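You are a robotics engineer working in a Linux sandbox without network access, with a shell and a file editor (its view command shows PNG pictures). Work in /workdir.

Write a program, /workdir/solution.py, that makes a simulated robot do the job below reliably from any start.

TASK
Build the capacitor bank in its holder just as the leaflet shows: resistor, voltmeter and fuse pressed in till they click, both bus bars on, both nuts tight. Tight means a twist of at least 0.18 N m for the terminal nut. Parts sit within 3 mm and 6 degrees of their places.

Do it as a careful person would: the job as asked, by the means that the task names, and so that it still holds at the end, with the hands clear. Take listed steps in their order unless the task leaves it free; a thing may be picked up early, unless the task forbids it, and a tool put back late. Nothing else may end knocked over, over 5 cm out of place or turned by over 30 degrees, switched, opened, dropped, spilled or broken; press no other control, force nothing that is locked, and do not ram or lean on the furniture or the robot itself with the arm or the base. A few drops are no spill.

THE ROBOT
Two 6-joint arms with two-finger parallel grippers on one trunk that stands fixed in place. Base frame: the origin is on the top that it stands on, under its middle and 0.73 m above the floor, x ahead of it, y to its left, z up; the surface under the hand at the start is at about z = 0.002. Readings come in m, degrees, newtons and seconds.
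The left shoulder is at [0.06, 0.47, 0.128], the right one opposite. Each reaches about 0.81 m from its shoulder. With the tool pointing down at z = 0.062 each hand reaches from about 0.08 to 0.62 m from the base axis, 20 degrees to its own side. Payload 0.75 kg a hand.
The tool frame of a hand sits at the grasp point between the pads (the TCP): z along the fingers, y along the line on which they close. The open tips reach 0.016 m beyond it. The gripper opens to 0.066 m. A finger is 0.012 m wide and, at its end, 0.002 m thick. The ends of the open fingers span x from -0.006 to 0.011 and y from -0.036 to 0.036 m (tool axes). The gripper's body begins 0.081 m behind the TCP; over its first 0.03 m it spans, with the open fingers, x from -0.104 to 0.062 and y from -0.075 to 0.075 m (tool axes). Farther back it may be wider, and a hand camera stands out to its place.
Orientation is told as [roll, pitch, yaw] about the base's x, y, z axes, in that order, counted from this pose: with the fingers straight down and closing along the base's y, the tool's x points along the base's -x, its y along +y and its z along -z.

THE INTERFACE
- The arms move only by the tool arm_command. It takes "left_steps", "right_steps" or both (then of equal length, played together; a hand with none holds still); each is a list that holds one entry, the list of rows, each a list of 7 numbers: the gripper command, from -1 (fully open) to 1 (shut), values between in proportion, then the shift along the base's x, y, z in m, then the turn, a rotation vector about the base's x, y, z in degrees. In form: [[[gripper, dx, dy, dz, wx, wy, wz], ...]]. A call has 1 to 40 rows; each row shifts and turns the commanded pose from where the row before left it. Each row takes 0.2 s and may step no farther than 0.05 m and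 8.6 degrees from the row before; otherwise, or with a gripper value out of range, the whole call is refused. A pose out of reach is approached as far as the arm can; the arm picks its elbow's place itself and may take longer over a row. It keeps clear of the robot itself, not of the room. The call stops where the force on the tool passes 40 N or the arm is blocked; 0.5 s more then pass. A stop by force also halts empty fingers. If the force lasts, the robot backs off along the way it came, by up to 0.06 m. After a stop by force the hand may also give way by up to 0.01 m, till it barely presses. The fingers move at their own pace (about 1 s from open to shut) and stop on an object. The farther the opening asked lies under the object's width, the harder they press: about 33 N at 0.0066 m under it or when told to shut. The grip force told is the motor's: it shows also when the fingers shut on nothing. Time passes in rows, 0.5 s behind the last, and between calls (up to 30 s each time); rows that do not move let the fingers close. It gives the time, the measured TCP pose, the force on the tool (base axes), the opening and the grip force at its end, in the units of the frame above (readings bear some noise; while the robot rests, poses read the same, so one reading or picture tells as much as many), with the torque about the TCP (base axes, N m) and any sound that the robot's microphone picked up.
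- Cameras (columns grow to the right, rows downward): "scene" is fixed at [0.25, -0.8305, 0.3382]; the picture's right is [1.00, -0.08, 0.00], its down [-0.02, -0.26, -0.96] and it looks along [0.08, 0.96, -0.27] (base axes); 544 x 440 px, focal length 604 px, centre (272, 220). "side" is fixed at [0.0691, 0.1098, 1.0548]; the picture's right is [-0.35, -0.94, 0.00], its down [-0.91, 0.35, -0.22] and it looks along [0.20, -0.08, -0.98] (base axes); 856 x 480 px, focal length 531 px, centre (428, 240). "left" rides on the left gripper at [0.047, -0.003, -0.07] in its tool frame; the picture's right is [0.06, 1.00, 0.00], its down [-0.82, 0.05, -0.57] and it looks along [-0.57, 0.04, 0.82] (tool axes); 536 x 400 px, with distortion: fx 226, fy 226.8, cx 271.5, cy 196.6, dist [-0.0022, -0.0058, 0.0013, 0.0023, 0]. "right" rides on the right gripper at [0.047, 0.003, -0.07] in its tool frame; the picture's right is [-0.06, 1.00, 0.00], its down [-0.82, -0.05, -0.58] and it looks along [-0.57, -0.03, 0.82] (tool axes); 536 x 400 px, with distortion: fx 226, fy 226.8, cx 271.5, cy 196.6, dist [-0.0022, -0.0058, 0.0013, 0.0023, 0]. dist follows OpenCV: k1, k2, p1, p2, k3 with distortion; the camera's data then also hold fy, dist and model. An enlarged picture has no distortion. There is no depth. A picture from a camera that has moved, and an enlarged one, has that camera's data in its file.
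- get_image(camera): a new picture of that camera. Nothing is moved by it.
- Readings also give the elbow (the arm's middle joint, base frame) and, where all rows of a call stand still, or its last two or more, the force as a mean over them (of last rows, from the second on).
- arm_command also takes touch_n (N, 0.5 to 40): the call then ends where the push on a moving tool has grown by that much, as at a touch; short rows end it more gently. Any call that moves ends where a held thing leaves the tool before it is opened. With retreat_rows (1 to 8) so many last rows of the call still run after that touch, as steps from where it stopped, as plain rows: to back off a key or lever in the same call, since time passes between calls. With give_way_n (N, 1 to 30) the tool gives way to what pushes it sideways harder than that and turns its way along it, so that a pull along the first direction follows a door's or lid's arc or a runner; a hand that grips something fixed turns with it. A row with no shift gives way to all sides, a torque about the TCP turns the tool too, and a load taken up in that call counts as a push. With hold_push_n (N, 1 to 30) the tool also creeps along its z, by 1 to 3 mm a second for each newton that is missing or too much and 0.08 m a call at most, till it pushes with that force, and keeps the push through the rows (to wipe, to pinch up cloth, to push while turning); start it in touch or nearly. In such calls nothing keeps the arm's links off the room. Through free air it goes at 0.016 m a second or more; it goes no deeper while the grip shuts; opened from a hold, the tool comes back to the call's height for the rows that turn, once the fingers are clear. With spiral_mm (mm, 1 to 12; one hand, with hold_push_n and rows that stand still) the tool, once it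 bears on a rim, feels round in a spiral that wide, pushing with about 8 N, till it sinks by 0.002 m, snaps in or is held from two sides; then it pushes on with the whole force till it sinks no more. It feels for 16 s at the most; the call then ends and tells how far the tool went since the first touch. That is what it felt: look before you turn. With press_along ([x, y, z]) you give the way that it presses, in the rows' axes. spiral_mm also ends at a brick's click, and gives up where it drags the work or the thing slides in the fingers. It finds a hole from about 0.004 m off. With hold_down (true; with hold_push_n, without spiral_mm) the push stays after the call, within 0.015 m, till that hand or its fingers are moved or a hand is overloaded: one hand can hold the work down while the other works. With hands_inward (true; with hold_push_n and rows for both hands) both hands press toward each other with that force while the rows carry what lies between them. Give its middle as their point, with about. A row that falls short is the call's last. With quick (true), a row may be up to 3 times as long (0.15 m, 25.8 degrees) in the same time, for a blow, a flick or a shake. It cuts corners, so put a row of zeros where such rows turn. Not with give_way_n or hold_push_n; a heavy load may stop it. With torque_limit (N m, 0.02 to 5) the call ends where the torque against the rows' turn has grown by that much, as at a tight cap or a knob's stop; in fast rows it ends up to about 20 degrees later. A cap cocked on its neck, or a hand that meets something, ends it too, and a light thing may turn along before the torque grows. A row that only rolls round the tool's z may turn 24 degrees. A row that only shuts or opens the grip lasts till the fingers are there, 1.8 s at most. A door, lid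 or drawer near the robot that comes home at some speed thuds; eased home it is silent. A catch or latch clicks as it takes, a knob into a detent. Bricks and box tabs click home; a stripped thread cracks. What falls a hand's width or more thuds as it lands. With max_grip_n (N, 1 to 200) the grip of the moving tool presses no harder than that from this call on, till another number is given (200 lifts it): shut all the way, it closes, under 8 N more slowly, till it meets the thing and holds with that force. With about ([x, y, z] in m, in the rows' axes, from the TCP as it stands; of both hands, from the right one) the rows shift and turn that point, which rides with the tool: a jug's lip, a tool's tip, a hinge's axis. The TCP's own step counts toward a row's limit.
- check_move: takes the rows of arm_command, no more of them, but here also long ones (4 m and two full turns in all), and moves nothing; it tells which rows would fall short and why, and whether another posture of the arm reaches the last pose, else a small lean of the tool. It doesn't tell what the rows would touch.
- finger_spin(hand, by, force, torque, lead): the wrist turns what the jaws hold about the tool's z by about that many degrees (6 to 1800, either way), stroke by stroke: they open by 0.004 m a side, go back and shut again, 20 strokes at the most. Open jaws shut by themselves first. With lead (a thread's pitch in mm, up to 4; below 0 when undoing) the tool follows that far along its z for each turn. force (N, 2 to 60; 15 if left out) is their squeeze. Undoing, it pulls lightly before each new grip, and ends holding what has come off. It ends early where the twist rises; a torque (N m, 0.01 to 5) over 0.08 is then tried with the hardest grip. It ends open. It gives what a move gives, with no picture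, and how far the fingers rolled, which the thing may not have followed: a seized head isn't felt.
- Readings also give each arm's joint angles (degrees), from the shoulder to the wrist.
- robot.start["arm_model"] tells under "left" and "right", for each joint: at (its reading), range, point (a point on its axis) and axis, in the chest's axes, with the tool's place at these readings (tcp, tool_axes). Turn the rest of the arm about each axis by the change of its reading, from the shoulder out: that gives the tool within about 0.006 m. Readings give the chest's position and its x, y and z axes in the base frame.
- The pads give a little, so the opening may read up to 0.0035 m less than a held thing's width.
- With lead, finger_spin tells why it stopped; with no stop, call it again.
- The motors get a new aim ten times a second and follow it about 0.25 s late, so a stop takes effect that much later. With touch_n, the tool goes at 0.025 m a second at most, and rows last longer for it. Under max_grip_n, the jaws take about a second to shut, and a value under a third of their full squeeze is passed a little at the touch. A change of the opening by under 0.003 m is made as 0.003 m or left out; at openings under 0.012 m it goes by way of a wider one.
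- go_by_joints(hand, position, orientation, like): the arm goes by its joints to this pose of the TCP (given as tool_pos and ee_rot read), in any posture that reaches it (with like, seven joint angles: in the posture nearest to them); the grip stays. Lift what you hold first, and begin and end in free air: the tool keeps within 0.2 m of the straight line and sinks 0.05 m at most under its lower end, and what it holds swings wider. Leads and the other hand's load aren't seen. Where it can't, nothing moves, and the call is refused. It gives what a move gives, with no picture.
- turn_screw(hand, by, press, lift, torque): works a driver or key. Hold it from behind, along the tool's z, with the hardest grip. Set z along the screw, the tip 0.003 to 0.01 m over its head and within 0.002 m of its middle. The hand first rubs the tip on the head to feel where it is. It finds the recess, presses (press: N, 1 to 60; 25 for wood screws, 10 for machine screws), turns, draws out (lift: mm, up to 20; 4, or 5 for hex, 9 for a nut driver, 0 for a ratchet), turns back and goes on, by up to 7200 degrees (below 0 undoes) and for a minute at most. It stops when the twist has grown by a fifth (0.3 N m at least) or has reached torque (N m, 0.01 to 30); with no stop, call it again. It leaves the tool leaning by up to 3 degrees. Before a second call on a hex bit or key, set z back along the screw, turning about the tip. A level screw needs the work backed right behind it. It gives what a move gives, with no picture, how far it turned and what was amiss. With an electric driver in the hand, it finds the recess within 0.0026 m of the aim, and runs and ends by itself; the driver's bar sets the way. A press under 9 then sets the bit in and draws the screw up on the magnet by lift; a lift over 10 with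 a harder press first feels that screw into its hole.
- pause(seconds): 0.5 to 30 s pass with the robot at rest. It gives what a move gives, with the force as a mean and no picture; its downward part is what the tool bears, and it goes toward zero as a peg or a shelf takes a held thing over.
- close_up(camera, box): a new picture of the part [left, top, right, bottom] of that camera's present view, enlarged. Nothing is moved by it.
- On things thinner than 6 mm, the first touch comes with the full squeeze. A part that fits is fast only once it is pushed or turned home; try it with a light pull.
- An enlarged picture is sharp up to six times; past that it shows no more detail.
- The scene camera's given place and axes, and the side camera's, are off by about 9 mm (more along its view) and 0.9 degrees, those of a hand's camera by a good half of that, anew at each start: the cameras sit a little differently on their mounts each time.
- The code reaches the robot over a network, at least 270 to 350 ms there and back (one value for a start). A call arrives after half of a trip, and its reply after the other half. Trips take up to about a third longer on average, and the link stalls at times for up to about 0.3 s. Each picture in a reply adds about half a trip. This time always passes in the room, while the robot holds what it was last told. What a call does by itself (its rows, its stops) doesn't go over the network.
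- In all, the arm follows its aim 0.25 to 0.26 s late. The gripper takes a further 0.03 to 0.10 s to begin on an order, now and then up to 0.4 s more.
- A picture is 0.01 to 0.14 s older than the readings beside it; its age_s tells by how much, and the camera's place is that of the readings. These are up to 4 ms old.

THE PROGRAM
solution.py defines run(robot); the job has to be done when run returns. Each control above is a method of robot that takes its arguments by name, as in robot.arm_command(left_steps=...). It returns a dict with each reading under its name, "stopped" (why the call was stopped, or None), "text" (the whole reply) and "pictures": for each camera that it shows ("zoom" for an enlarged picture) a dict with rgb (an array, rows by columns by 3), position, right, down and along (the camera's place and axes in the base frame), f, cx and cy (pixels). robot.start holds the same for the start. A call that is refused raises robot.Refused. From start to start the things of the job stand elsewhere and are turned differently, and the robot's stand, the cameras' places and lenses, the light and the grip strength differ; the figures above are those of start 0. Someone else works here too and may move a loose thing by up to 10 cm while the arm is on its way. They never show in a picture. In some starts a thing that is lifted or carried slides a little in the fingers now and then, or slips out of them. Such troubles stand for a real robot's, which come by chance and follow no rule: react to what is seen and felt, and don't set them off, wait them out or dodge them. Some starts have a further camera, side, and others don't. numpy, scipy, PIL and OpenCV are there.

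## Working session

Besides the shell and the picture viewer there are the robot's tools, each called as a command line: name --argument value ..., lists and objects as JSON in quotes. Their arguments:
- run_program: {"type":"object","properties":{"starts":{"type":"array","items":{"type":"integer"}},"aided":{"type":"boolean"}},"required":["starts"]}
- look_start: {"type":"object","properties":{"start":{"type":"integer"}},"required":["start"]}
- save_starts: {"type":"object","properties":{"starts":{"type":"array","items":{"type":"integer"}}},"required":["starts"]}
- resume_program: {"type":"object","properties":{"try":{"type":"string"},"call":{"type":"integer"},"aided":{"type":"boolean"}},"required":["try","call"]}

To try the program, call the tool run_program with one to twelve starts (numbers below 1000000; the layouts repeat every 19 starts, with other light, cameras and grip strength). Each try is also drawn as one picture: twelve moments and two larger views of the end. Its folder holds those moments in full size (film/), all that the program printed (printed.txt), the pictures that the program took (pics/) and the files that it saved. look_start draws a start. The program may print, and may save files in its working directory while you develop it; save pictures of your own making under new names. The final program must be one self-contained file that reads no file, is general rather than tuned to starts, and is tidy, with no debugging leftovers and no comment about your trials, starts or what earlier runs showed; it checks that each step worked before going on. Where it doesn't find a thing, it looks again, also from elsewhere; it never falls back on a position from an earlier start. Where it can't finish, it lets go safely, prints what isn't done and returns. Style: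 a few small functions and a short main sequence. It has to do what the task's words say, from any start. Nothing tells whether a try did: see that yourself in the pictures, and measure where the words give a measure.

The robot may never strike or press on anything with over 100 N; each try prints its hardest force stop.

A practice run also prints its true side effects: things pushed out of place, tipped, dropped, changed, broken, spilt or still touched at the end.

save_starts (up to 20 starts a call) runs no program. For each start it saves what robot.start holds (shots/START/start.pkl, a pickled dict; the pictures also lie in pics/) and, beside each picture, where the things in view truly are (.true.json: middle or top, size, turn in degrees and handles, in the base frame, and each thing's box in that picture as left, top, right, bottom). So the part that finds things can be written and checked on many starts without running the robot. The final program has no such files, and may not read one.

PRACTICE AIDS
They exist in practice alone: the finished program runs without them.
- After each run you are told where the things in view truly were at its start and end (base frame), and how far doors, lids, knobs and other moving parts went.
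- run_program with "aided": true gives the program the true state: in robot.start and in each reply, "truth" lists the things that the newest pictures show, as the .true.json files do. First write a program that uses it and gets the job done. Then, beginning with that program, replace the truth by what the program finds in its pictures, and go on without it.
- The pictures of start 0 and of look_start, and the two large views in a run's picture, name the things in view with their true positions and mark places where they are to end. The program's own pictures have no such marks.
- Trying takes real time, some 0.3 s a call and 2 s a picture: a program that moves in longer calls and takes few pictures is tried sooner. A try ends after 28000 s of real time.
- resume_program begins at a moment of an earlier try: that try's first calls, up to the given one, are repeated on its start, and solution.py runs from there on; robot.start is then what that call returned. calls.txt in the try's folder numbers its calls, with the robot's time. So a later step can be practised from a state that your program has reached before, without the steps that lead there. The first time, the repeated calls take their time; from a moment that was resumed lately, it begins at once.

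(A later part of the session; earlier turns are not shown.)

```bash
cd /workdir; ls runs; cat runs/004_start4/printed.txt; ls runs/004_start4/pics | head -20
```

```text
002_start1
003_start4
004_start4
/workdir/runs/004_start4 True
[0.3956, 0.4699, 0.244]
0.9 [0.3957, 0.4697, 0.244] [0.1, 0.8, 0.0] [2.0, 0.4, 1.6] [0.1, -3.9, 0.0, 91.5, -0.1, 93.2, 0.0] None [] 0.63
t: 0.9
left_tool_pos: [0.3957, 0.4697, 0.244]
left_ee_rot: [0.1, 0.8, 0.0]
left_contact_force: [2.0, 0.4, 1.6]
left_mean force: [1.27, 0.12, 1.52]
left_moment: [0.0, 0.27, -0.01]
left_grip_width: 0.0659
left_finger_force: 0.0
left_joint angles: [0.1, -3.9, 0.0, 91.5, -0.1, 93.2, 0.0]
left_elbow: [0.0989, 0.47, 0.431]
right_tool_pos: [0.3778, -0.4347, 0.2492]
right_ee_rot: [-0.1, 0.6, -0.3]
right_contact_force: [-2.1, 0.0, -0.7]
right_mean force: [-1.4, -0.06, -1.74]
right_moment: [-0.09, -0.29, -0.01]
right_grip_width: 0.0659
right_finger_force: 0.0
right_joint angles: [6.3, -7.1, 0.0, 94.0, 0.0, 93.6, 6.5]
right_elbow: [0.0821, -0.468, 0.4329]
left joints allow a turn about the tool's z of: [170.0, -170.0]
chest position: [-0.0, -0.0002, 0.128]
chest axes: [[1.0, 0.0, 0.0], [0.0, 1.0, 0.0], [0.0, 0.0, 1.0]]
dict_keys(['stopped', 'text', 't', 'left_tool_pos', 'left_ee_rot', 'left_contact_force', 'left_mean force', 'left_moment', 'left_grip_width', 'left_finger_force', 'left_joint angles', 'left_elbow', 'right_tool_pos', 'right_ee_rot', 'right_contact_force', 'right_mean force', 'right_moment', 'right_grip_width', 'right_finger_force', 'right_joint angles', 'right_elbow', "left joints allow a turn about the tool's z of", 'chest position', 'chest axes', 'pictures'])
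1.9 [0.3958, 0.4697, 0.244] [0.1, 0.8, 0.0] [1.6, 0.4, 1.0] [0.1, -3.9, 0.0, 91.6, -0.1, 93.2, 0.0] None [] 0.93
4.7 [0.3953, 0.1698, 0.1628] [0.7, 0.5, -0.3] [-7.9, 7.4, -3.9] [41.9, 19.1, 0.0, 76.5, -0.1, 85.3, 41.6] None [] 2.57
5.7 [0.3958, 0.1694, 0.163] [0.7, 0.5, -0.2] [-6.8, 5.3, -1.4] [41.9, 19.2, 0.0, 76.3, -0.1, 85.3, 41.7] None [] 0.87
6.8 [0.3958, 0.1693, 0.1631] [0.7, 0.5, -0.2] [-7.5, 6.4, -3.3] [41.9, 19.3, 0.0, 76.3, -0.1, 85.3, 41.7] None [] 1.47
7.8 [0.3968, 0.1689, 0.1631] [0.7, 0.5, -0.2] [-8.8, 8.4, -4.3] [41.9, 19.4, 0.0, 76.0, -0.2, 85.4, 41.7] None [] 0.79
8.8 [0.3976, 0.1694, 0.1631] [0.7, 0.5, -0.1] [-5.7, 3.9, -1.2] [41.8, 19.4, 0.0, 75.9, -0.2, 85.4, 41.7] None [] 0.77
9.9 [0.3977, 0.1693, 0.1631] [0.7, 0.5, -0.1] [-6.8, 4.6, -2.2] [41.8, 19.5, 0.0, 75.9, -0.2, 85.4, 41.7] None [] 0.9
10.9 [0.3989, 0.17, 0.1623] [0.7, 0.5, 0.0] [-9.4, 7.0, -4.1] [41.6, 19.6, 0.0, 75.8, -0.2, 85.4, 41.6] None [] 0.71
11.9 [0.3991, 0.1699, 0.1624] [0.7, 0.5, 0.0] [-8.1, 8.1, -3.3] [41.6, 19.7, 0.0, 75.8, -0.2, 85.5, 41.6] None [] 1.22
12.9 [0.3992, 0.1699, 0.1624] [0.7, 0.5, 0.0] [-4.8, 4.2, -1.0] [41.6, 19.7, 0.0, 75.7, -0.2, 85.5, 41.6] None [] 0.79
13.9 [0.3992, 0.1699, 0.1624] [0.7, 0.5, 0.0] [-2.3, 1.8, 0.0] [41.6, 19.7, 0.0, 75.7, -0.2, 85.4, 41.6] None [] 0.77
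14.9 [0.3992, 0.1699, 0.1623] [0.7, 0.5, 0.0] [1.5, -0.2, 2.1] [41.6, 19.7, 0.0, 75.7, -0.2, 85.4, 41.6] None [] 0.7
15.9 [0.399, 0.1697, 0.1622] [0.7, 0.5, 0.0] [3.7, -3.7, 2.0] [41.6, 19.7, 0.0, 75.8, -0.2, 85.4, 41.6] None [] 0.68
16.9 [0.3973, 0.1694, 0.1607] [0.9, 0.7, -0.1] [6.4, -5.1, 2.9] [41.8, 19.7, 0.0, 76.1, -0.2, 85.4, 41.7] None [] 1.26
17.9 [0.396, 0.1703, 0.1579] [1.1, 0.9, -0.1] [8.6, -6.8, 3.0] [41.8, 19.7, 0.0, 76.6, -0.2, 85.2, 41.7] None [] 0.9
18.9 [0.3957, 0.1701, 0.1579] [1.1, 0.9, -0.1] [7.1, -6.6, -0.1] [41.9, 19.7, 0.0, 76.7, -0.2, 85.2, 41.8] None [] 0.86
19.9 [0.3955, 0.1704, 0.1578] [1.2, 1.0, -0.1] [4.8, -3.5, -2.4] [41.9, 19.6, 0.0, 76.7, -0.2, 85.2, 41.8] None [] 0.73
20.9 [0.3953, 0.1706, 0.158] [1.2, 1.0, -0.1] [1.0, -0.8, -3.1] [41.9, 19.6, 0.0, 76.7, -0.2, 85.3, 41.8] None [] 0.71
21.9 [0.3945, 0.1711, 0.1587] [1.4, 1.2, 0.0] [-2.6, 1.5, -4.4] [41.9, 19.6, 0.0, 76.6, -0.2, 85.6, 41.8] None [] 1.37
22.9 [0.3945, 0.1711, 0.1591] [1.4, 1.2, -0.1] [-0.4, 1.0, -5.1] [41.9, 19.6, 0.0, 76.6, -0.2, 85.7, 41.8] None [] 0.83
23.9 [0.3943, 0.1715, 0.1595] [1.4, 1.3, 0.0] [-2.0, 1.3, -4.9] [41.9, 19.6, 0.0, 76.5, -0.2, 85.9, 41.8] None [] 0.86
25.0 [0.3943, 0.1715, 0.1599] [1.4, 1.2, 0.0] [0.9, -0.8, -3.8] [41.9, 19.5, 0.0, 76.4, -0.2, 85.9, 41.8] None [] 0.88
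26.0 [0.3942, 0.1713, 0.1602] [1.4, 1.2, -0.1] [3.5, -2.2, -1.3] [41.9, 19.5, 0.0, 76.4, -0.2, 85.9, 41.8] None [] 0.85
27.0 [0.3943, 0.1711, 0.1604] [1.3, 1.1, -0.1] [4.5, -3.4, 1.5] [41.9, 19.5, 0.0, 76.4, -0.2, 85.9, 41.8] None [] 1.14
28.0 [0.3947, 0.1708, 0.1604] [1.2, 1.0, -0.1] [5.2, -3.4, 1.3] [41.9, 19.5, 0.0, 76.4, -0.2, 85.7, 41.8] None [] 0.63
29.0 [0.3952, 0.1706, 0.1605] [1.1, 0.9, -0.1] [4.3, -2.7, 1.9] [41.9, 19.5, 0.0, 76.4, -0.2, 85.6, 41.8] None [] 0.88
30.0 [0.3953, 0.1705, 0.1605] [1.1, 0.9, -0.1] [7.1, -6.3, 2.7] [41.9, 19.5, 0.0, 76.4, -0.2, 85.5, 41.8] None [] 0.86
31.1 [0.3956, 0.1703, 0.1599] [1.0, 0.8, -0.1] [7.7, -5.8, 2.5] [41.9, 19.5, 0.0, 76.6, -0.2, 85.3, 41.8] None [] 0.86
32.1 [0.3951, 0.1711, 0.1588] [1.2, 0.9, 0.0] [7.8, -9.2, 3.0] [41.8, 19.4, 0.0, 76.8, -0.2, 85.3, 41.8] None [] 1.13
33.2 [0.395, 0.172, 0.1576] [1.3, 1.1, 0.0] [8.3, -8.7, 3.0] [41.8, 19.4, 0.0, 77.1, -0.2, 85.2, 41.7] None [] 0.62
34.2 [0.395, 0.1732, 0.1571] [1.3, 1.1, 0.0] [10.7, -9.8, 1.7] [41.6, 19.4, 0.0, 77.2, -0.2, 85.2, 41.6] None [] 0.6
35.2 [0.395, 0.1739, 0.1565] [1.4, 1.2, 0.0] [10.3, -9.8, 2.3] [41.6, 19.3, 0.0, 77.4, -0.2, 85.1, 41.6] None [] 0.67
36.2 [0.3952, 0.1748, 0.1571] [1.4, 1.2, 0.0] [10.7, -10.7, 1.8] [41.5, 19.2, 0.0, 77.5, -0.2, 85.1, 41.5] None [] 0.89
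37.2 [0.3951, 0.1749, 0.1571] [1.4, 1.2, 0.0] [8.6, -7.9, 1.8] [41.5, 19.1, 0.0, 77.6, -0.2, 85.1, 41.5] None [] 1.13
38.2 [0.3952, 0.1749, 0.1572] [1.3, 1.1, 0.0] [4.3, -4.4, 0.8] [41.5, 19.1, 0.0, 77.6, -0.2, 85.0, 41.5] None [] 0.63
39.2 [0.3952, 0.1748, 0.1573] [1.3, 1.1, 0.0] [-1.4, 1.3, -1.9] [41.5, 19.1, 0.0, 77.6, -0.2, 85.0, 41.5] None [] 1.05
40.2 [0.3951, 0.1745, 0.1576] [1.3, 1.1, 0.0] [-4.2, 3.3, -4.0] [41.5, 19.1, 0.0, 77.6, -0.2, 85.0, 41.5] None [] 1.03
41.2 [0.3943, 0.173, 0.1585] [1.2, 1.0, -0.1] [-4.8, 4.4, -4.9] [41.7, 19.1, 0.0, 77.4, -0.2, 85.0, 41.6] None [] 1.02
42.3 [0.3943, 0.1726, 0.1589] [1.1, 0.9, -0.1] [-5.6, 4.7, -4.6] [41.8, 19.1, 0.0, 77.3, -0.2, 85.0, 41.7] None [] 1.37
43.3 [0.3948, 0.1723, 0.1594] [1.1, 0.8, 0.3] [-5.8, 5.3, -4.2] [41.8, 19.1, 0.0, 77.2, -0.2, 85.0, 42.0] None [] 0.89
44.3 [0.3942, 0.1722, 0.1602] [1.1, 1.0, 0.5] [-6.5, 4.9, -4.0] [41.8, 19.1, 0.0, 77.0, -0.1, 85.3, 42.3] None [] 0.88
45.3 [0.3943, 0.1721, 0.1604] [1.1, 0.9, 1.3] [-1.9, 1.5, -0.9] [41.8, 19.1, 0.0, 77.0, -0.1, 85.3, 43.0] None [] 0.73
46.3 [0.3944, 0.172, 0.1605] [1.0, 0.9, 1.6] [-2.0, 1.5, -0.3] [41.8, 19.1, 0.0, 77.0, -0.1, 85.3, 43.3] None [] 0.67
47.3 [0.3944, 0.1714, 0.1617] [0.9, 0.9, 1.8] [-8.2, 6.8, -3.8] [41.8, 19.1, 0.0, 76.7, 0.0, 85.5, 43.5] None [] 1.39
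48.3 [0.3936, 0.1715, 0.1629] [1.1, 1.3, 1.8] [-8.6, 8.0, -4.9] [41.8, 19.2, 0.0, 76.4, 0.2, 86.2, 43.5] None [] 0.67
49.3 [0.3938, 0.1714, 0.1631] [1.1, 1.7, 1.9] [-9.6, 7.8, -4.7] [41.7, 19.5, 0.0, 75.9, 0.4, 86.7, 43.4] None [] 0.86
50.3 [0.3942, 0.1713, 0.1633] [0.8, 2.4, 1.9] [-6.4, 6.9, -4.2] [41.3, 19.7, 0.0, 75.5, 1.1, 87.0, 43.1] None [] 0.98
t: 52.1
left_tool_pos: [0.3943, 0.1712, 0.1633]
left_ee_rot: [0.7, 2.4, 1.9]
left_contact_force: [-5.6, 4.4, -1.8]
left_mean force: [-5.08, 4.46, -2.29]
left_moment: [-0.07, -0.2, 0.04]
left_grip_width: 0.0659
left_finger_force: 0.0
left_joint angles: [41.3, 19.8, 0.0, 75.5, 1.1, 87.0, 43.1]
left_elbow: [0.1782, 0.3659, 0.3898]
right_tool_pos: [0.378, -0.4349, 0.2495]
right_ee_rot: [-0.1, 0.5, -0.3]
right_contact_force: [0.4, 0.5, -0.2]
right_mean force: [0.41, 0.48, 0.07]
right_moment: [0.06, 0.05, 0.01]
right_grip_width: 0.0659
right_finger_force: 0.1
right_joint angles: [6.3, -7.1, 0.0, 94.0, 0.0, 93.6, 6.5]
right_elbow: [0.0821, -0.468, 0.4329]
chest position: [-0.0, -0.0002, 0.128]
chest axes: [[1.0, 0.0, 0.0], [0.0, 1.0, 0.0], [0.0, 0.0, 1.0]]
{'stopped': None, 'text': 'left hand would fall short: row 1 (row 1: the arm is stretched; short by 0.16 m and 0.0 degrees; no clear posture reaches the last pose from here)', 'left hand would fall short': 'row 1 (row 1: the arm is stretched; short by 0.16 m and 0.0 degrees; no clear posture reaches the last pose from here)', 'pictures': {}}
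t: 54.0
left_tool_pos: [0.2994, 0.1001, 0.1374]
left_ee_rot: [-0.3, 1.9, -59.6]
left_contact_force: [6.5, -7.7, 1.0]
left_moment: [0.05, 0.13, 0.01]
left_grip_width: 0.0659
left_finger_force: 0.0
left_joint angles: [57.0, 18.7, 0.0, 82.1, 0.2, 81.2, -2.7]
left_elbow: [0.143, 0.3422, 0.3929]
right_tool_pos: [0.378, -0.4349, 0.2495]
right_ee_rot: [-0.1, 0.5, -0.3]
right_contact_force: [0.4, -0.8, -0.6]
right_moment: [0.04, 0.05, 0.0]
right_grip_width: 0.0659
right_finger_force: 0.0
right_joint angles: [6.3, -7.1, 0.0, 94.0, 0.0, 93.6, 6.5]
right_elbow: [0.0821, -0.468, 0.4329]
chest position: [-0.0, -0.0002, 0.128]
chest axes: [[1.0, 0.0, 0.0], [0.0, 1.0, 0.0], [0.0, 0.0, 1.0]]
55.1 [0.2994, 0.1001, 0.1374] [-0.3, 1.9, -59.6] [4.6, -8.3, 0.5] [57.0, 18.7, 0.0, 82.1, 0.2, 81.2, -2.7] None [] 0.61
0.95 times; it has an f, cx and cy of its own {'position': array([0.2734, 0.1373, 0.2084]), 'right': array([ 0.8313,  0.5559, -0.002 ]), 'down': array([ 0.4664, -0.6955,  0.5467]), 'along': array([ 0.3025, -0.4553, -0.8374]), 'f': 213.9, 'cx': 272.4, 'cy': 195.5, 'age_s': 0.03} (396, 536, 3)
1.97 times; it has an f, cx and cy of its own {'position': array([0.2734, 0.1373, 0.2084]), 'right': array([ 0.8313,  0.5559, -0.0019]), 'down': array([ 0.4664, -0.6955,  0.5467]), 'along': array([ 0.3025, -0.4553, -0.8373]), 'f': 444.4, 'cx': 276.5, 'cy': 290.6, 'age_s': 0.024} (396, 536, 3)
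{'position': array([0.2734, 0.1373, 0.2084]), 'right': array([ 0.8313,  0.5559, -0.0019]), 'down': array([ 0.4663, -0.6955,  0.5468]), 'along': array([ 0.3026, -0.4554, -0.8373]), 'f': 226.0, 'cx': 271.5, 'cy': 196.6, 'fy': 226.8, 'dist': array([-0.0022, -0.0058,  0.0013,  0.0023,  0.    ]), 'model': 'radial', 'age_s': 0.041}
000_left.json
000_left.png
000_right.json
000_right.png
000_scene.json
000_scene.png
000_side.json
000_side.png
063_zoom.json
063_zoom.png
064_zoom.json
064_zoom.png
065_left.json
065_left.png
```

```bash
cd /workdir; mkdir -p dev; cat > dev/x.py <<'E'
import numpy as np, time, os, pickle
from scipy.spatial.transform import Rotation as Rot
R0=np.diag([-1.,1,-1])
def rot(rpy): return Rot.from_euler('xyz',rpy,degrees=True).as_matrix()@R0
def rpy(R): return Rot.from_matrix(R@R0).as_euler('xyz',degrees=True)
class Log:
    def __init__(s,robot): s.r=robot; s.log=[]; s.start=robot.start; s.Refused=robot.Refused
    def __getattr__(s,n):
        def f(**k):
            r=getattr(s.r,n)(**k); s.log.append((n,k,r)); return r
        return f
    def save(s): pickle.dump((s.start,s.log),open('log.pkl','wb'))
def proj(pic,P):
    d=np.asarray(P)-pic['position']
    z=d@pic['along']
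    return np.array([pic['cx']+pic['f']*(d@pic['right'])/z,pic['cy']+pic.get('fy',pic['f'])*(d@pic['down'])/z]).T
def zoom(robot,cam,c,k,W=536,H=400):
    w,h=W/k,H/k
    l=np.clip(c[0]-w/2,0,W-w); t=np.clip(c[1]-h/2,0,H-h)
    return robot.close_up(camera=cam,box=[int(l),int(t),int(l+w),int(t+h)])
E
cat > solution.py <<'E'
import sys; sys.path.insert(0,'/workdir/dev')
from x import *
def run(robot):
    robot=Log(robot)
    side=robot.start['pictures']['side']
    for t in robot.start['truth']:
        if t['name'] in ('can capacitor','red bus bar','black bus bar','terminal nut','voltmeter','bleed resistor','fuse cartridge'):
            zoom(robot,'side',proj(side,t['centre']),6 if 'bar' not in t['name'] else 3,856,480)
    for y in (-0.06,-0.16,-0.26): zoom(robot,'side',proj(side,[0.35,y,0.01]),6,856,480)
    def go(h,p,o):
        try: robot.go_by_joints(hand=h,position=p,orientation=o)
        except robot.Refused as e: print(p,o,e); return False
        return True
    def look(h,p,o,targets):
        if not go(h,p,o): return
        pic=robot.get_image(camera=h)['pictures'][h]
        for P,k in targets: zoom(robot,h,proj(pic,P),k)
    look('right',[0.44,-0.46,0.08],[0,0,0],[([0.47,-0.46,0.014],3),([0.48,-0.373,0.011],3)])
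    look('right',[0.46,-0.37,0.06],[0,0,90],[([0.48,-0.373,0.011],4),([0.455,-0.321,0.011],4)])
    look('right',[0.44,-0.30,0.16],[0,0,60],[])
    look('right',[0.36,-0.22,0.13],[0,0,0],[([0.36,-0.22,0.02],2)])
    look('right',[0.36,-0.14,0.13],[0,0,0],[([0.36,-0.14,0.02],2)])
    look('right',[0.33,-0.08,0.13],[0,0,0],[([0.36,-0.08,0.02],2)])
    look('right',[0.33,-0.15,0.13],[0,0,90],[([0.35,-0.15,0.02],2),([0.35,-0.08,0.02],2)])
    look('right',[0.33,-0.15,0.13],[0,0,170],[([0.35,-0.15,0.02],2)])
    look('right',[0.252,-0.338,0.13],[0,0,0],[([0.252,-0.338,0.02],2)])
    robot.arm_command(right_steps=[[[1,0,0,0,0,0,0]]])
    robot.get_image(camera='right'); zoom(robot,'right',(268,190),4)
    sc=robot.start['pictures']['scene']
    zoom(robot,'scene',proj(sc,[0.252,-0.338,0.17]),1.6,544,440)
    for P,k in (([0.484,-0.155,0.037],6),([0.466,-0.066,0.01],6),([0.47,-0.46,0.014],6),([0.48,-0.373,0.011],6),([0.36,-0.315,0.011],6),([0.36,-0.25,0.04],5),([0.252,-0.30,0.016],4),([0.152,0.126,0.035],6)):
        zoom(robot,'scene',proj(sc,P),k,544,440)
    robot.save()
E
cat > dev/sheet.py <<'E'
import sys,cv2,numpy as np,glob
def sheet(files,out,cols=3,w=520,label=True):
    ims=[]
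    for f in files:
        i=cv2.imread(f) if isinstance(f,str) else f
        i=cv2.resize(i,(w,int(w*i.shape[0]/i.shape[1])),interpolation=cv2.INTER_AREA)
        if label and isinstance(f,str): cv2.putText(i,f.split('/')[-1][:-4],(4,14),0,0.5,(255,0,255),1)
        ims.append(i)
    rows=[]
    for k in range(0,len(ims),cols):
        r=ims[k:k+cols]; h=max(i.shape[0] for i in r)
        r=[np.pad(i,((0,h-i.shape[0]),(0,0),(0,0))) for i in r]
        while len(r)<cols: r.append(r[0]*0)
        rows.append(np.hstack(r))
    cv2.imwrite(out,np.vstack(rows))
if __name__=='__main__':
    sheet(sys.argv[3:],'/workdir/pics/a.png',int(sys.argv[1]),int(sys.argv[2]))
E
```

```text
(no output)
```

run_program --starts '[4]' --aided true

```text
start 4: the program ran to its end; ended at 40 s after 55 calls; force stops 0; side effects: none; picture: runs/005_start4/film.png
truly, at the start (base frame, m): can capacitor middle [0.484, -0.155, 0.037], turned -89.0 degrees; can capacitor middle [0.445, 0.048, 0.037], turned 150.0 degrees; can capacitor middle [0.44, 0.168, 0.037], turned 146.0 degrees; can capacitor middle [0.152, 0.126, 0.035], turned -65.0 degrees; red bus bar middle [0.252, -0.338, 0.016], turned 91.0 degrees; black bus bar middle [0.118, -0.202, 0.014], turned 123.0 degrees; terminal nut middle [0.455, -0.321, 0.011], turned 178.0 degrees; terminal nut middle [0.36, -0.315, 0.011], turned -86.0 degrees; voltmeter middle [0.47, -0.46, 0.014], turned 173.0 degrees; bleed resistor middle [0.466, -0.066, 0.01], turned -26.0 degrees; fuse cartridge middle [0.48, -0.373, 0.011], turned 177.0 degrees; leaflet middle [0.494, 0.5, 0.133], turned -90.0 degrees; clamp nut middle [0.306, 0.48, 0.074], turned -90.0 degrees; clamp bridge middle [0.26, 0.48, 0.072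], turned -90.0 degrees; clamp nut middle [0.214, 0.48, 0.074], turned -90.0 degrees; burnt coil middle [0.26, 0.48, 0.035], turned -90.0 degrees
truly, at the end (base frame, m): can capacitor middle [0.484, -0.155, 0.037], turned -89.0 degrees; can capacitor middle [0.445, 0.048, 0.037], turned 150.0 degrees; can capacitor middle [0.44, 0.168, 0.037], turned 146.0 degrees; can capacitor middle [0.152, 0.126, 0.035], turned -65.0 degrees; red bus bar middle [0.252, -0.338, 0.016], turned 91.0 degrees; black bus bar middle [0.118, -0.202, 0.014], turned 123.0 degrees; terminal nut middle [0.455, -0.321, 0.011], turned 178.0 degrees; terminal nut middle [0.36, -0.315, 0.011], turned -86.0 degrees; voltmeter middle [0.47, -0.46, 0.014], turned 173.0 degrees; bleed resistor middle [0.466, -0.066, 0.01], turned -26.0 degrees; fuse cartridge middle [0.48, -0.373, 0.011], turned 177.0 degrees; leaflet middle [0.494, 0.5, 0.133], turned -90.0 degrees; clamp nut middle [0.306, 0.48, 0.074], turned -90.0 degrees; brass spacer middle [0.265, -0.52, 0.015], turned -90.0 degrees; clamp bridge middle [0.26, 0.48, 0.072], turned -90.0 degrees; thrust collar middle [0.335, -0.52, 0.007], turned -90.0 degrees
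```

```bash
cd /workdir; ls runs/005_start4/pics/*.png | xargs -n1 basename | tr '\n' ' '
```

```text
000_left.png 000_right.png 000_scene.png 000_side.png 001_zoom.png 002_zoom.png 003_zoom.png 004_zoom.png 005_zoom.png 006_zoom.png 007_zoom.png 008_zoom.png 009_zoom.png 010_zoom.png 011_zoom.png 012_zoom.png 014_zoom.png 015_zoom.png 017_right.png 018_zoom.png 019_zoom.png 022_right.png 023_zoom.png 024_zoom.png 026_right.png 029_right.png 030_zoom.png 032_right.png 033_zoom.png 035_right.png 036_zoom.png 039_right.png 040_zoom.png 041_zoom.png 044_right.png 045_zoom.png 047_right.png 048_zoom.png 051_right.png 052_zoom.png 053_zoom.png 054_zoom.png 055_zoom.png 056_zoom.png 057_zoom.png 058_zoom.png 059_zoom.png 060_zoom.png 061_zoom.png 
```

```bash
cd /workdir/runs/005_start4/pics; python3 /workdir/dev/sheet.py 3 536 017_right.png 018_zoom.png 019_zoom.png 022_right.png 023_zoom.png 024_zoom.png 029_right.png 030_zoom.png 039_right.png 047_right.png 051_right.png 052_zoom.png; cp /workdir/pics/a.png /workdir/pics/b.png;  python3 /workdir/dev/sheet.py 3 536 053_zoom.png 054_zoom.png 055_zoom.png 056_zoom.png 057_zoom.png 058_zoom.png 059_zoom.png 060_zoom.png 061_zoom.png
```

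```text
(no output)
```

View /workdir/pics/b.png

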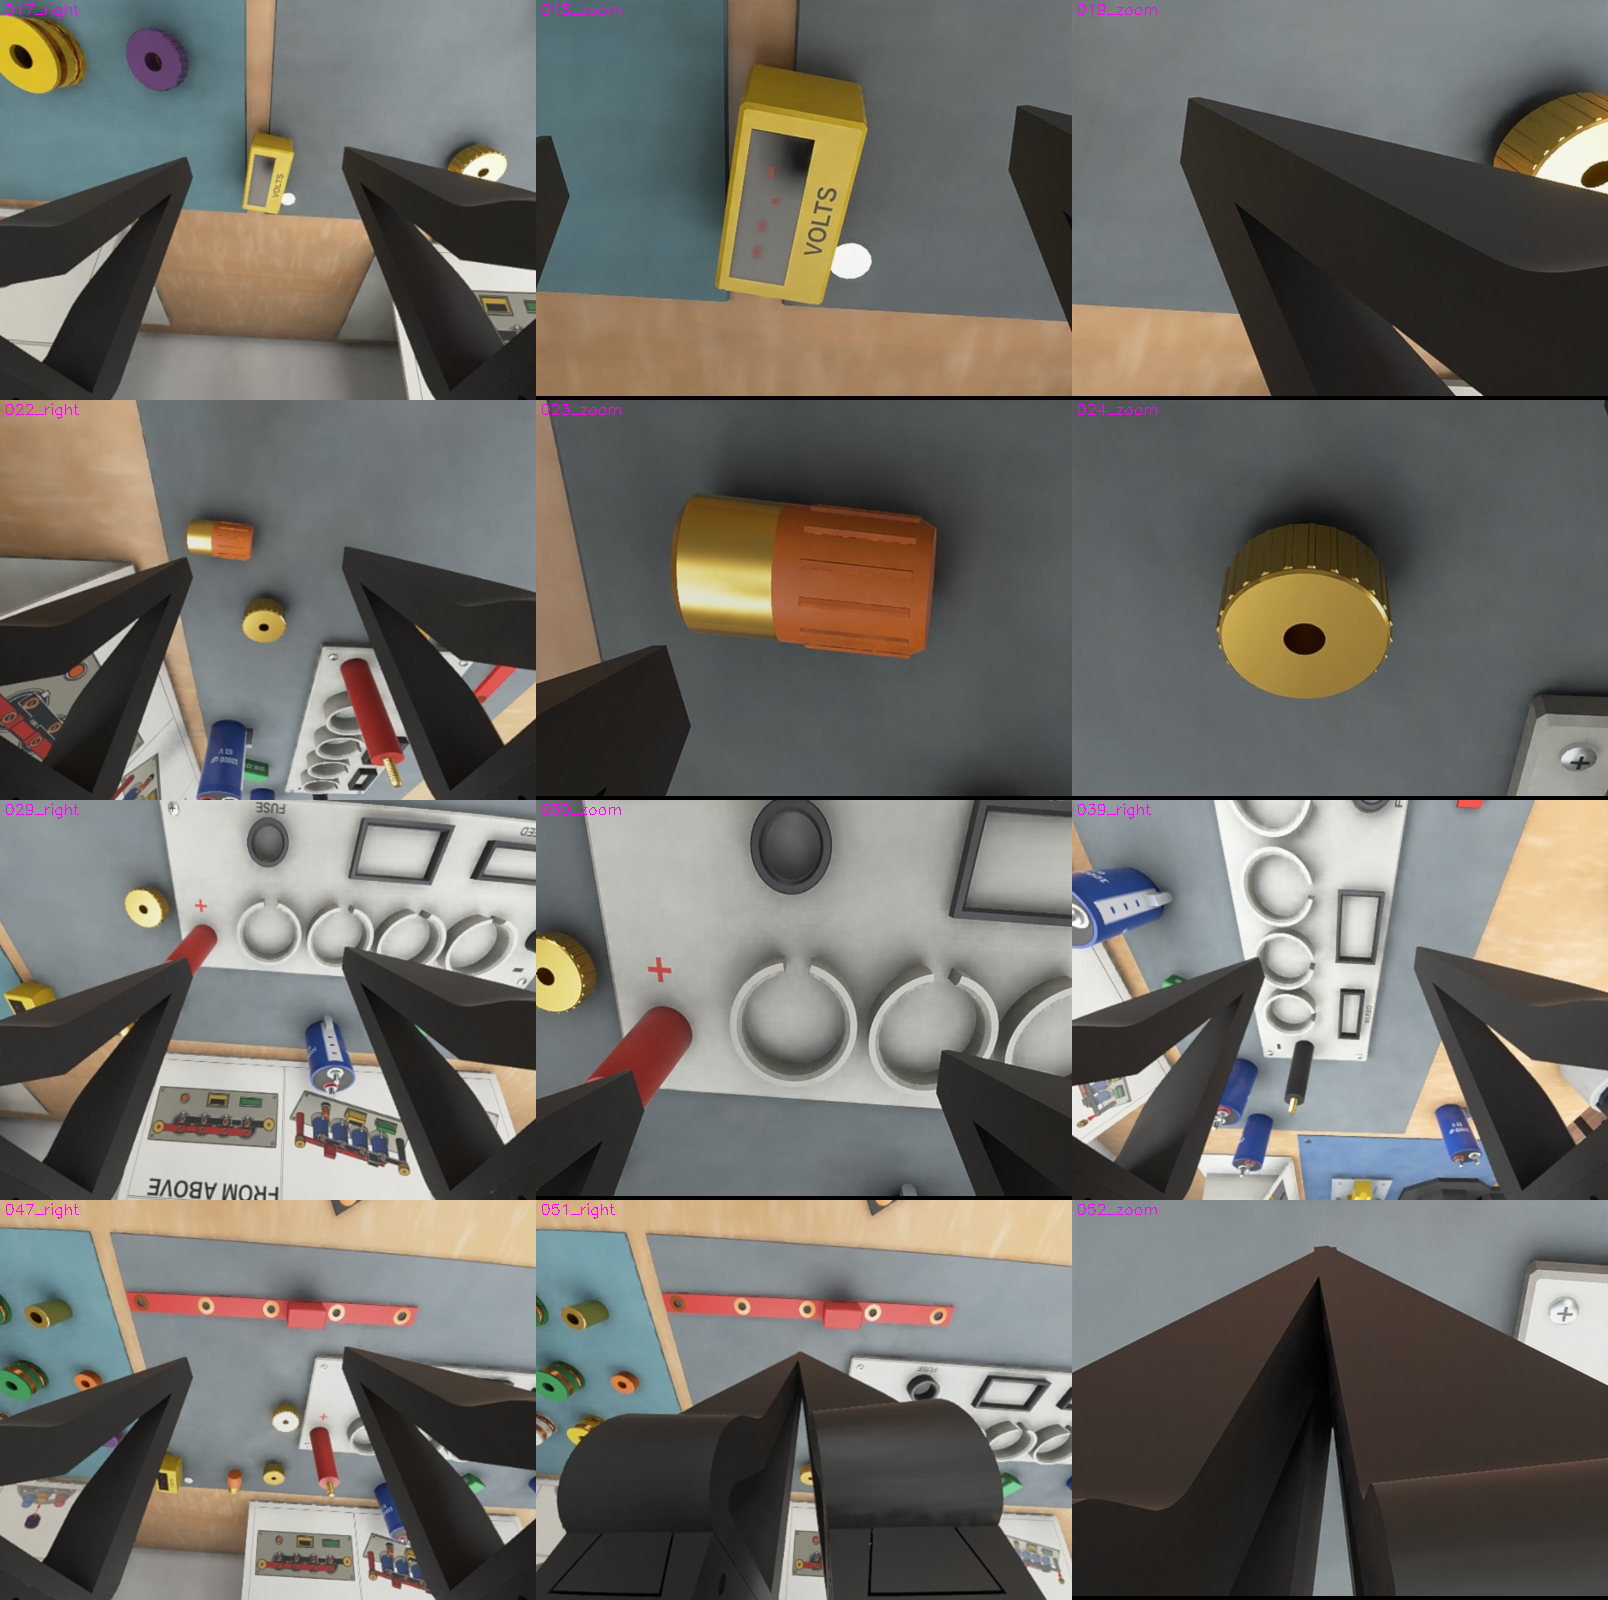

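View /workdir/pics/a.png

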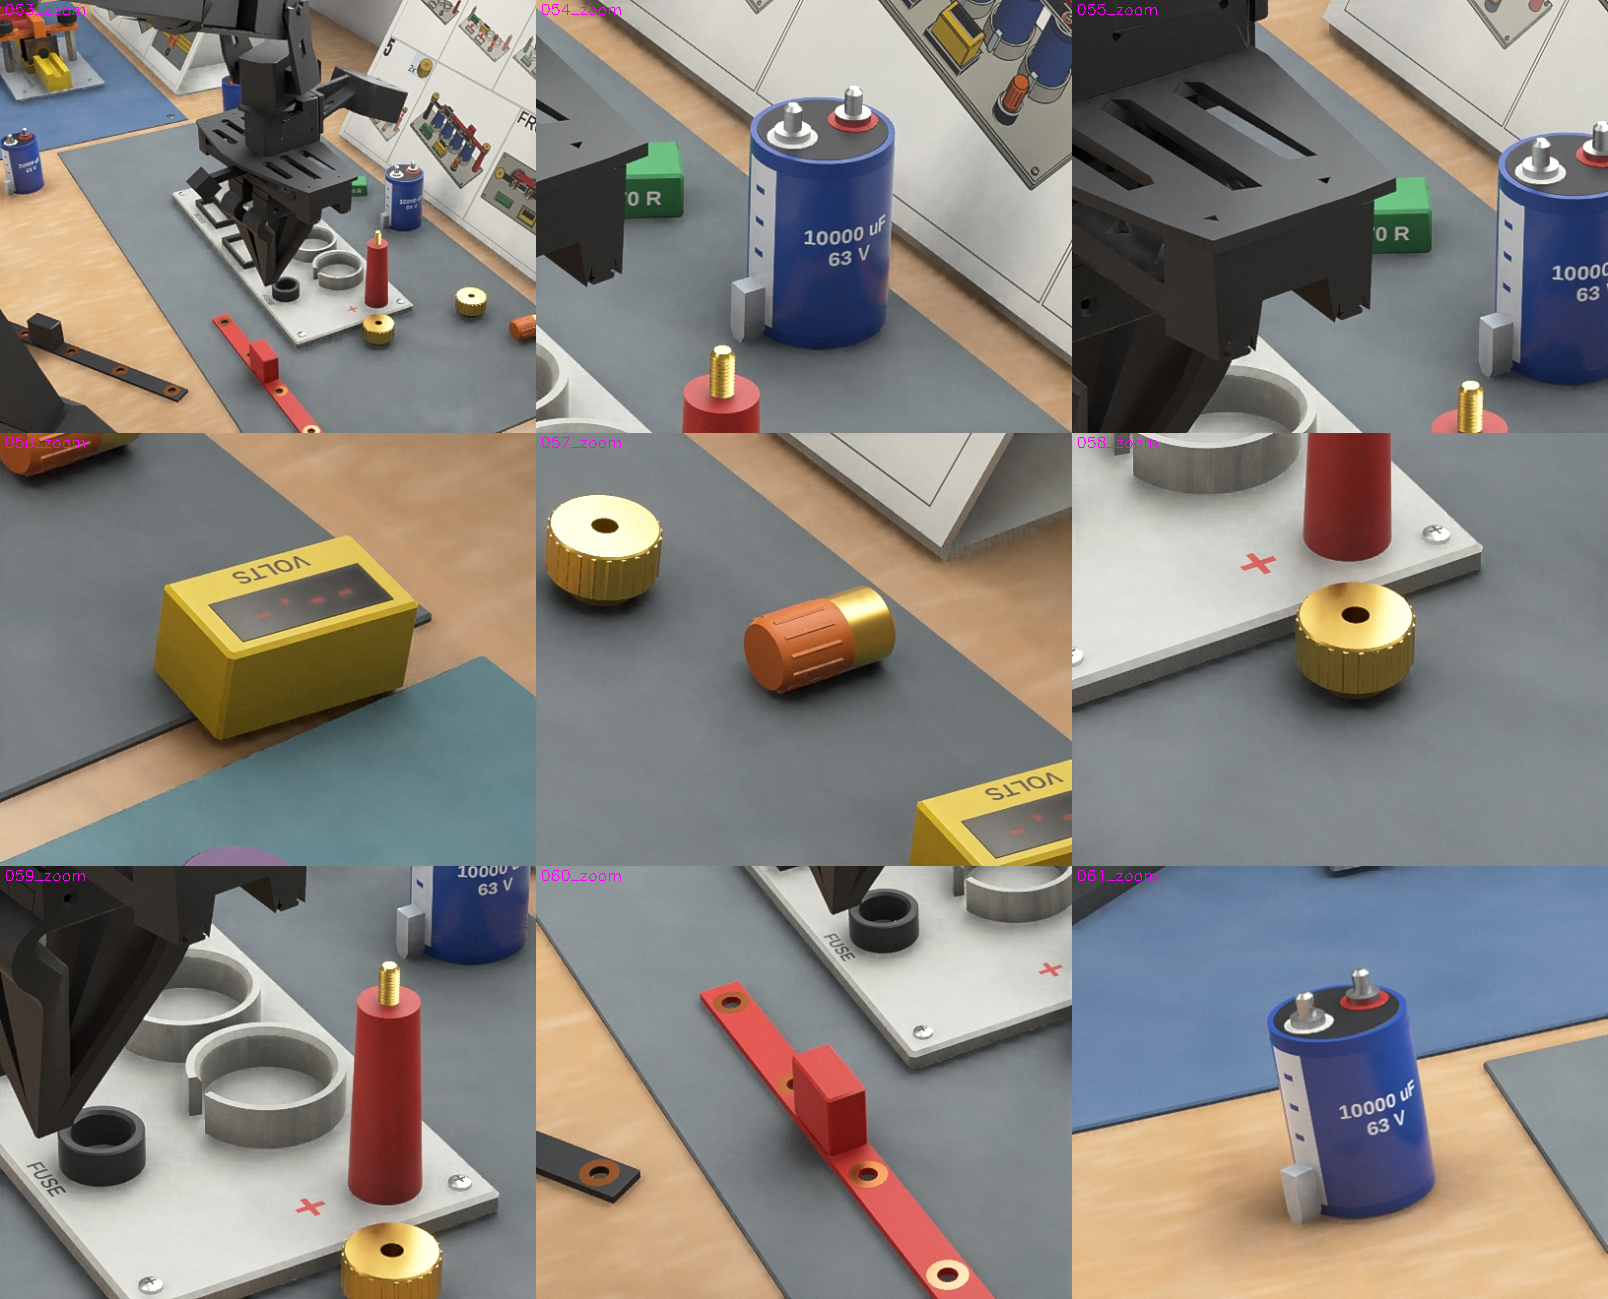

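```bash
cd /workdir; cat > dev/v.py <<'E'
import json,cv2,numpy as np
def load(path):
    if path.endswith('.png'): path=path[:-4]
    p={k:(np.array(v) if isinstance(v,list) else v) for k,v in json.load(open(path+'.json')).items()}
    p['rgb']=cv2.imread(path+'.png')[:,:,::-1].copy(); return p
def back(p,uv,z):
    uv=np.atleast_2d(uv).astype(float)
    d=((uv[:,:1]-p['cx'])/p['f'])*p['right']+((uv[:,1:]-p['cy'])/p.get('fy',p['f']))*p['down']+p['along']
    return p['position']+d*((z-p['position'][2])/d[:,2:])
def proj(pic,P):
    d=np.asarray(P)-pic['position']; z=d@pic['along']
    return np.stack([pic['cx']+pic['f']*(d@pic['right'])/z,pic['cy']+pic.get('fy',pic['f'])*(d@pic['down'])/z],-1)
def save(name,rgb): cv2.imwrite('/workdir/pics/'+name,np.ascontiguousarray(rgb[:,:,::-1]))
E
cd runs/005_start4/pics; python3 /workdir/dev/sheet.py 2 856 005_zoom.png 006_zoom.png 010_zoom.png 012_zoom.png 014_zoom.png 015_zoom.png
```

```text
(no output)
```

View /workdir/pics/a.png

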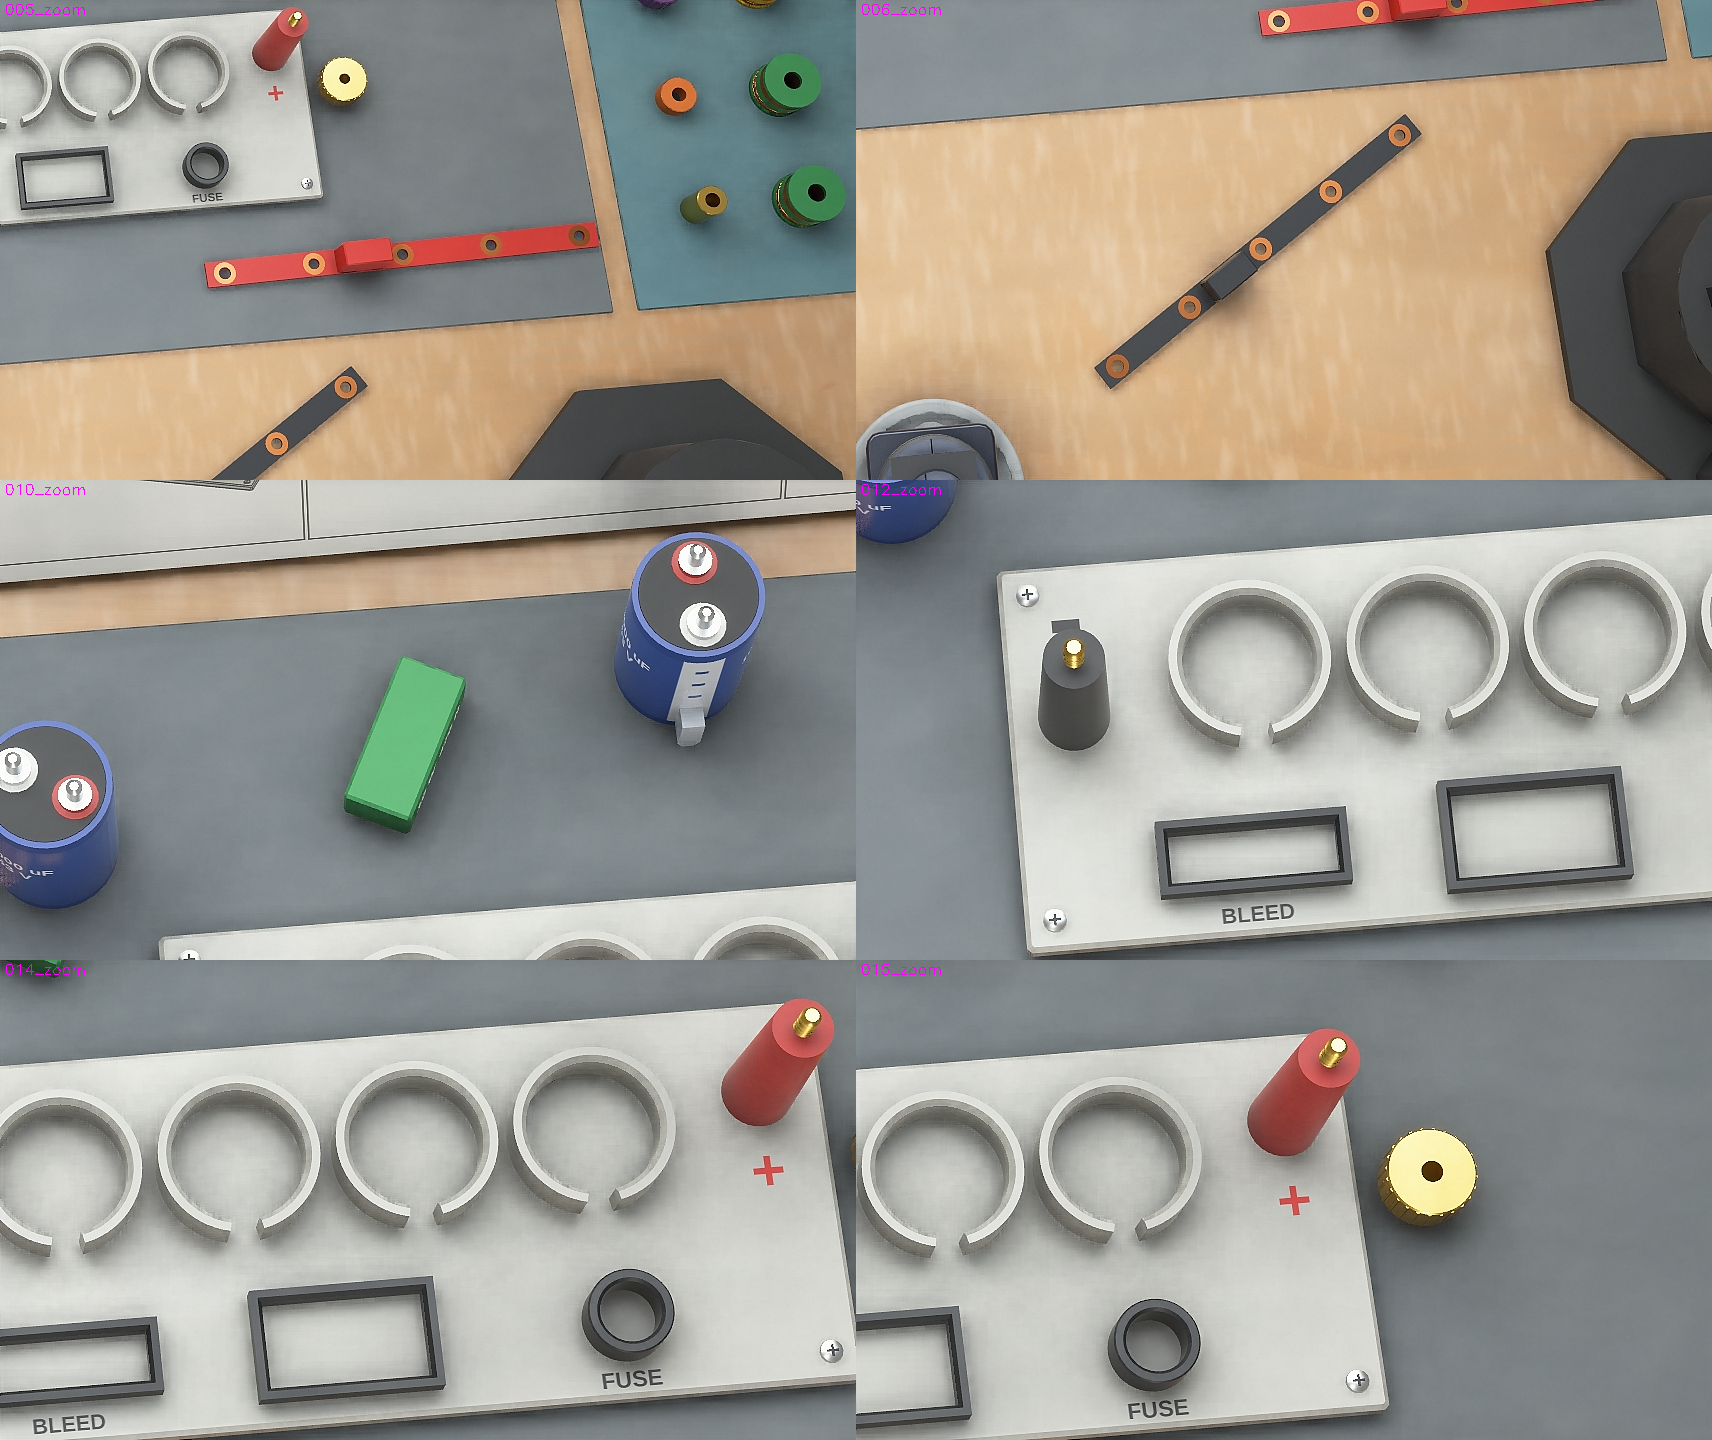

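```bash
cd /workdir; cat > dev/m1.py <<'E'
from v import *
np.set_printoptions(precision=1,suppress=True,linewidth=150)
D='/workdir/runs/005_start4/pics/'
a=load(D+'012_zoom'); b=load(D+'014_zoom'); c=load(D+'015_zoom'); bar=load(D+'005_zoom'); bb=load(D+'006_zoom')
A=lambda pts,z: back(a,np.array(pts)-[856,480],z)
B=lambda pts,z: back(b,np.array(pts)-[0,960],z)
C=lambda pts,z: back(c,np.array(pts)-[856,960],z)
r1=A([(1250,660)],.021)[0]; r4=B([(594.5,1128)],.021)[0]
o=(r1+r4)/2; ex=(r4-r1)/np.linalg.norm(r4-r1); ey=np.cross([0,0,1],ex)
print(o*1000,ex*1000,np.linalg.norm(r4-r1)*1000)
L=lambda P: np.stack([(P-o)@ex,(P-o)@ey],-1)*1000
print('plate',L(A([(998,574),(1030,950)],.007)),L(C([(1388,1405)],.007)))
print('screws',L(A([(1027,595),(1054,919)],.008)),L(C([(1357,1380)],.008)))
print('bleed',L(A([(1155,822),(1346,807),(1352,878),(1161,892)],.015)))
print('volt',L(B([(248,1292),(432,1277),(444,1382),(259,1397)],.015)))
print('fuse',L(B([(629,1312),(584,1314),(674,1310)],.018)))
print('post base',L(A([(1074,714),(1038,716),(1110,712)],.007)),L(C([(1284,1118),(1247,1120)],.007)))
for z in (.06,.065,.07,.075,.08): print(z,L(A([(1073,658)],z)),L(C([(1329,1058)],z)),L(A([(1074,648)],z)),L(C([(1338,1046)],z)))
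print('plus',L(C([(1294,1200)],.007)))
P=back(bar,[(225,273),(313,264),(402,254),(491,245),(579,236),(204,263),(208,287),(596,222),(600,246)],.005)
print((P-P[2])*1000)
P2=back(bar,[(344,243),(391,238),(393,257),(345,262)],.029); print((P2-P[2])*1000)
E
cd dev; python3 m1.py
```

```text
[ 367.2 -130.1   21. ] [ -12.  -999.9    0. ] 160.13683035037195
plate [[-153.2   37.2]
 [-152.4  -79.9]] [[152.8 -78.7]]
screws [[-144.9   29.5]
 [-144.5  -71.3]] [[144.4 -70.6]]
bleed [[-112.4  -45.9]
 [ -55.3  -45.9]
 [ -55.6  -67.6]
 [-112.4  -67.2]]
volt [[-27.7 -40.4]
 [ 27.4 -40.3]
 [ 27.3 -72.4]
 [-27.7 -72.5]]
fuse [[ 83.9 -56.4]
 [ 70.5 -55.9]
 [ 97.2 -56.9]]
post base [[-133.6   -8.6]
 [-144.5   -8.4]
 [-122.8   -8.9]] [[133.9  12.4]
 [122.6  12.7]]
0.06 [[-133.2   -6.1]] [[136.4  14.3]] [[-132.7   -3.2]] [[139.5  17.7]]
0.065 [[-133.3   -7.6]] [[135.1  12.8]] [[-132.8   -4.6]] [[138.2  16.2]]
0.07 [[-133.3   -9. ]] [[133.8  11.2]] [[-132.8   -6. ]] [[136.9  14.6]]
0.075 [[-133.4  -10.4]] [[132.5   9.7]] [[-132.9   -7.5]] [[135.6  13.1]]
0.08 [[-133.5  -11.8]] [[131.2   8.2]] [[-133.    -8.9]] [[134.3  11.6]]
plus [[133.4 -13.5]]
[[  -1.6  106.     0. ]
 [  -1.    53.4    0. ]
 [   0.     0.     0. ]
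 [   0.5  -53.4    0. ]
 [   1.  -106.4    0. ]
 [   5.6  117.5    0. ]
 [  -8.9  117.1    0. ]
 [   8.4 -118.     0. ]
 [  -6.2 -117.6    0. ]]
[[ 5.5 39.7 24. ]
 [ 5.9 12.  24. ]
 [-5.3 12.7 24. ]
 [-5.7 40.8 24. ]]
```

save_starts --starts '[19,20,21,22,23,24,25,26,27,28,29,30,31,32,33,34,35,36,37,38]'

```text
shots/19: start.pkl, pics/000_scene.true.json, pics/000_right.true.json, pics/000_left.true.json, pics/000_side.true.json
shots/20: start.pkl, pics/000_scene.true.json, pics/000_right.true.json, pics/000_left.true.json, pics/000_side.true.json
shots/21: start.pkl, pics/000_scene.true.json, pics/000_right.true.json, pics/000_left.true.json, pics/000_side.true.json
shots/22: start.pkl, pics/000_scene.true.json, pics/000_right.true.json, pics/000_left.true.json, pics/000_side.true.json
shots/23: start.pkl, pics/000_scene.true.json, pics/000_right.true.json, pics/000_left.true.json, pics/000_side.true.json
shots/24: start.pkl, pics/000_scene.true.json, pics/000_right.true.json, pics/000_left.true.json, pics/000_side.true.json
shots/25: start.pkl, pics/000_scene.true.json, pics/000_right.true.json, pics/000_left.true.json, pics/000_side.true.json
shots/26: start.pkl, pics/000_scene.true.json, pics/000_right.true.json, pics/000_left.true.json, pics/000_side.true.json
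shots/27: start.pkl, pics/000_scene.true.json, pics/000_right.true.json, pics/000_left.true.json, pics/000_side.true.json
shots/28: start.pkl, pics/000_scene.true.json, pics/000_right.true.json, pics/000_left.true.json, pics/000_side.true.json
shots/29: start.pkl, pics/000_scene.true.json, pics/000_right.true.json, pics/000_left.true.json, pics/000_side.true.json
shots/30: start.pkl, pics/000_scene.true.json, pics/000_right.true.json, pics/000_left.true.json, pics/000_side.true.json
shots/31: start.pkl, pics/000_scene.true.json, pics/000_right.true.json, pics/000_left.true.json, pics/000_side.true.json
shots/32: start.pkl, pics/000_scene.true.json, pics/000_right.true.json, pics/000_left.true.json, pics/000_side.true.json
shots/33: start.pkl, pics/000_scene.true.json, pics/000_right.true.json, pics/000_left.true.json, pics/000_side.true.json
shots/34: start.pkl, pics/000_scene.true.json, pics/000_right.true.json, pics/000_left.true.json, pics/000_side.true.json
shots/35: start.pkl, pics/000_scene.true.json, pics/000_right.true.json, pics/000_left.true.json, pics/000_side.true.json
shots/36: start.pkl, pics/000_scene.true.json, pics/000_right.true.json, pics/000_left.true.json, pics/000_side.true.json
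shots/37: start.pkl, pics/000_scene.true.json, pics/000_right.true.json, pics/000_left.true.json, pics/000_side.true.json
shots/38: start.pkl, pics/000_scene.true.json, pics/000_right.true.json, pics/000_left.true.json, pics/000_side.true.json
```

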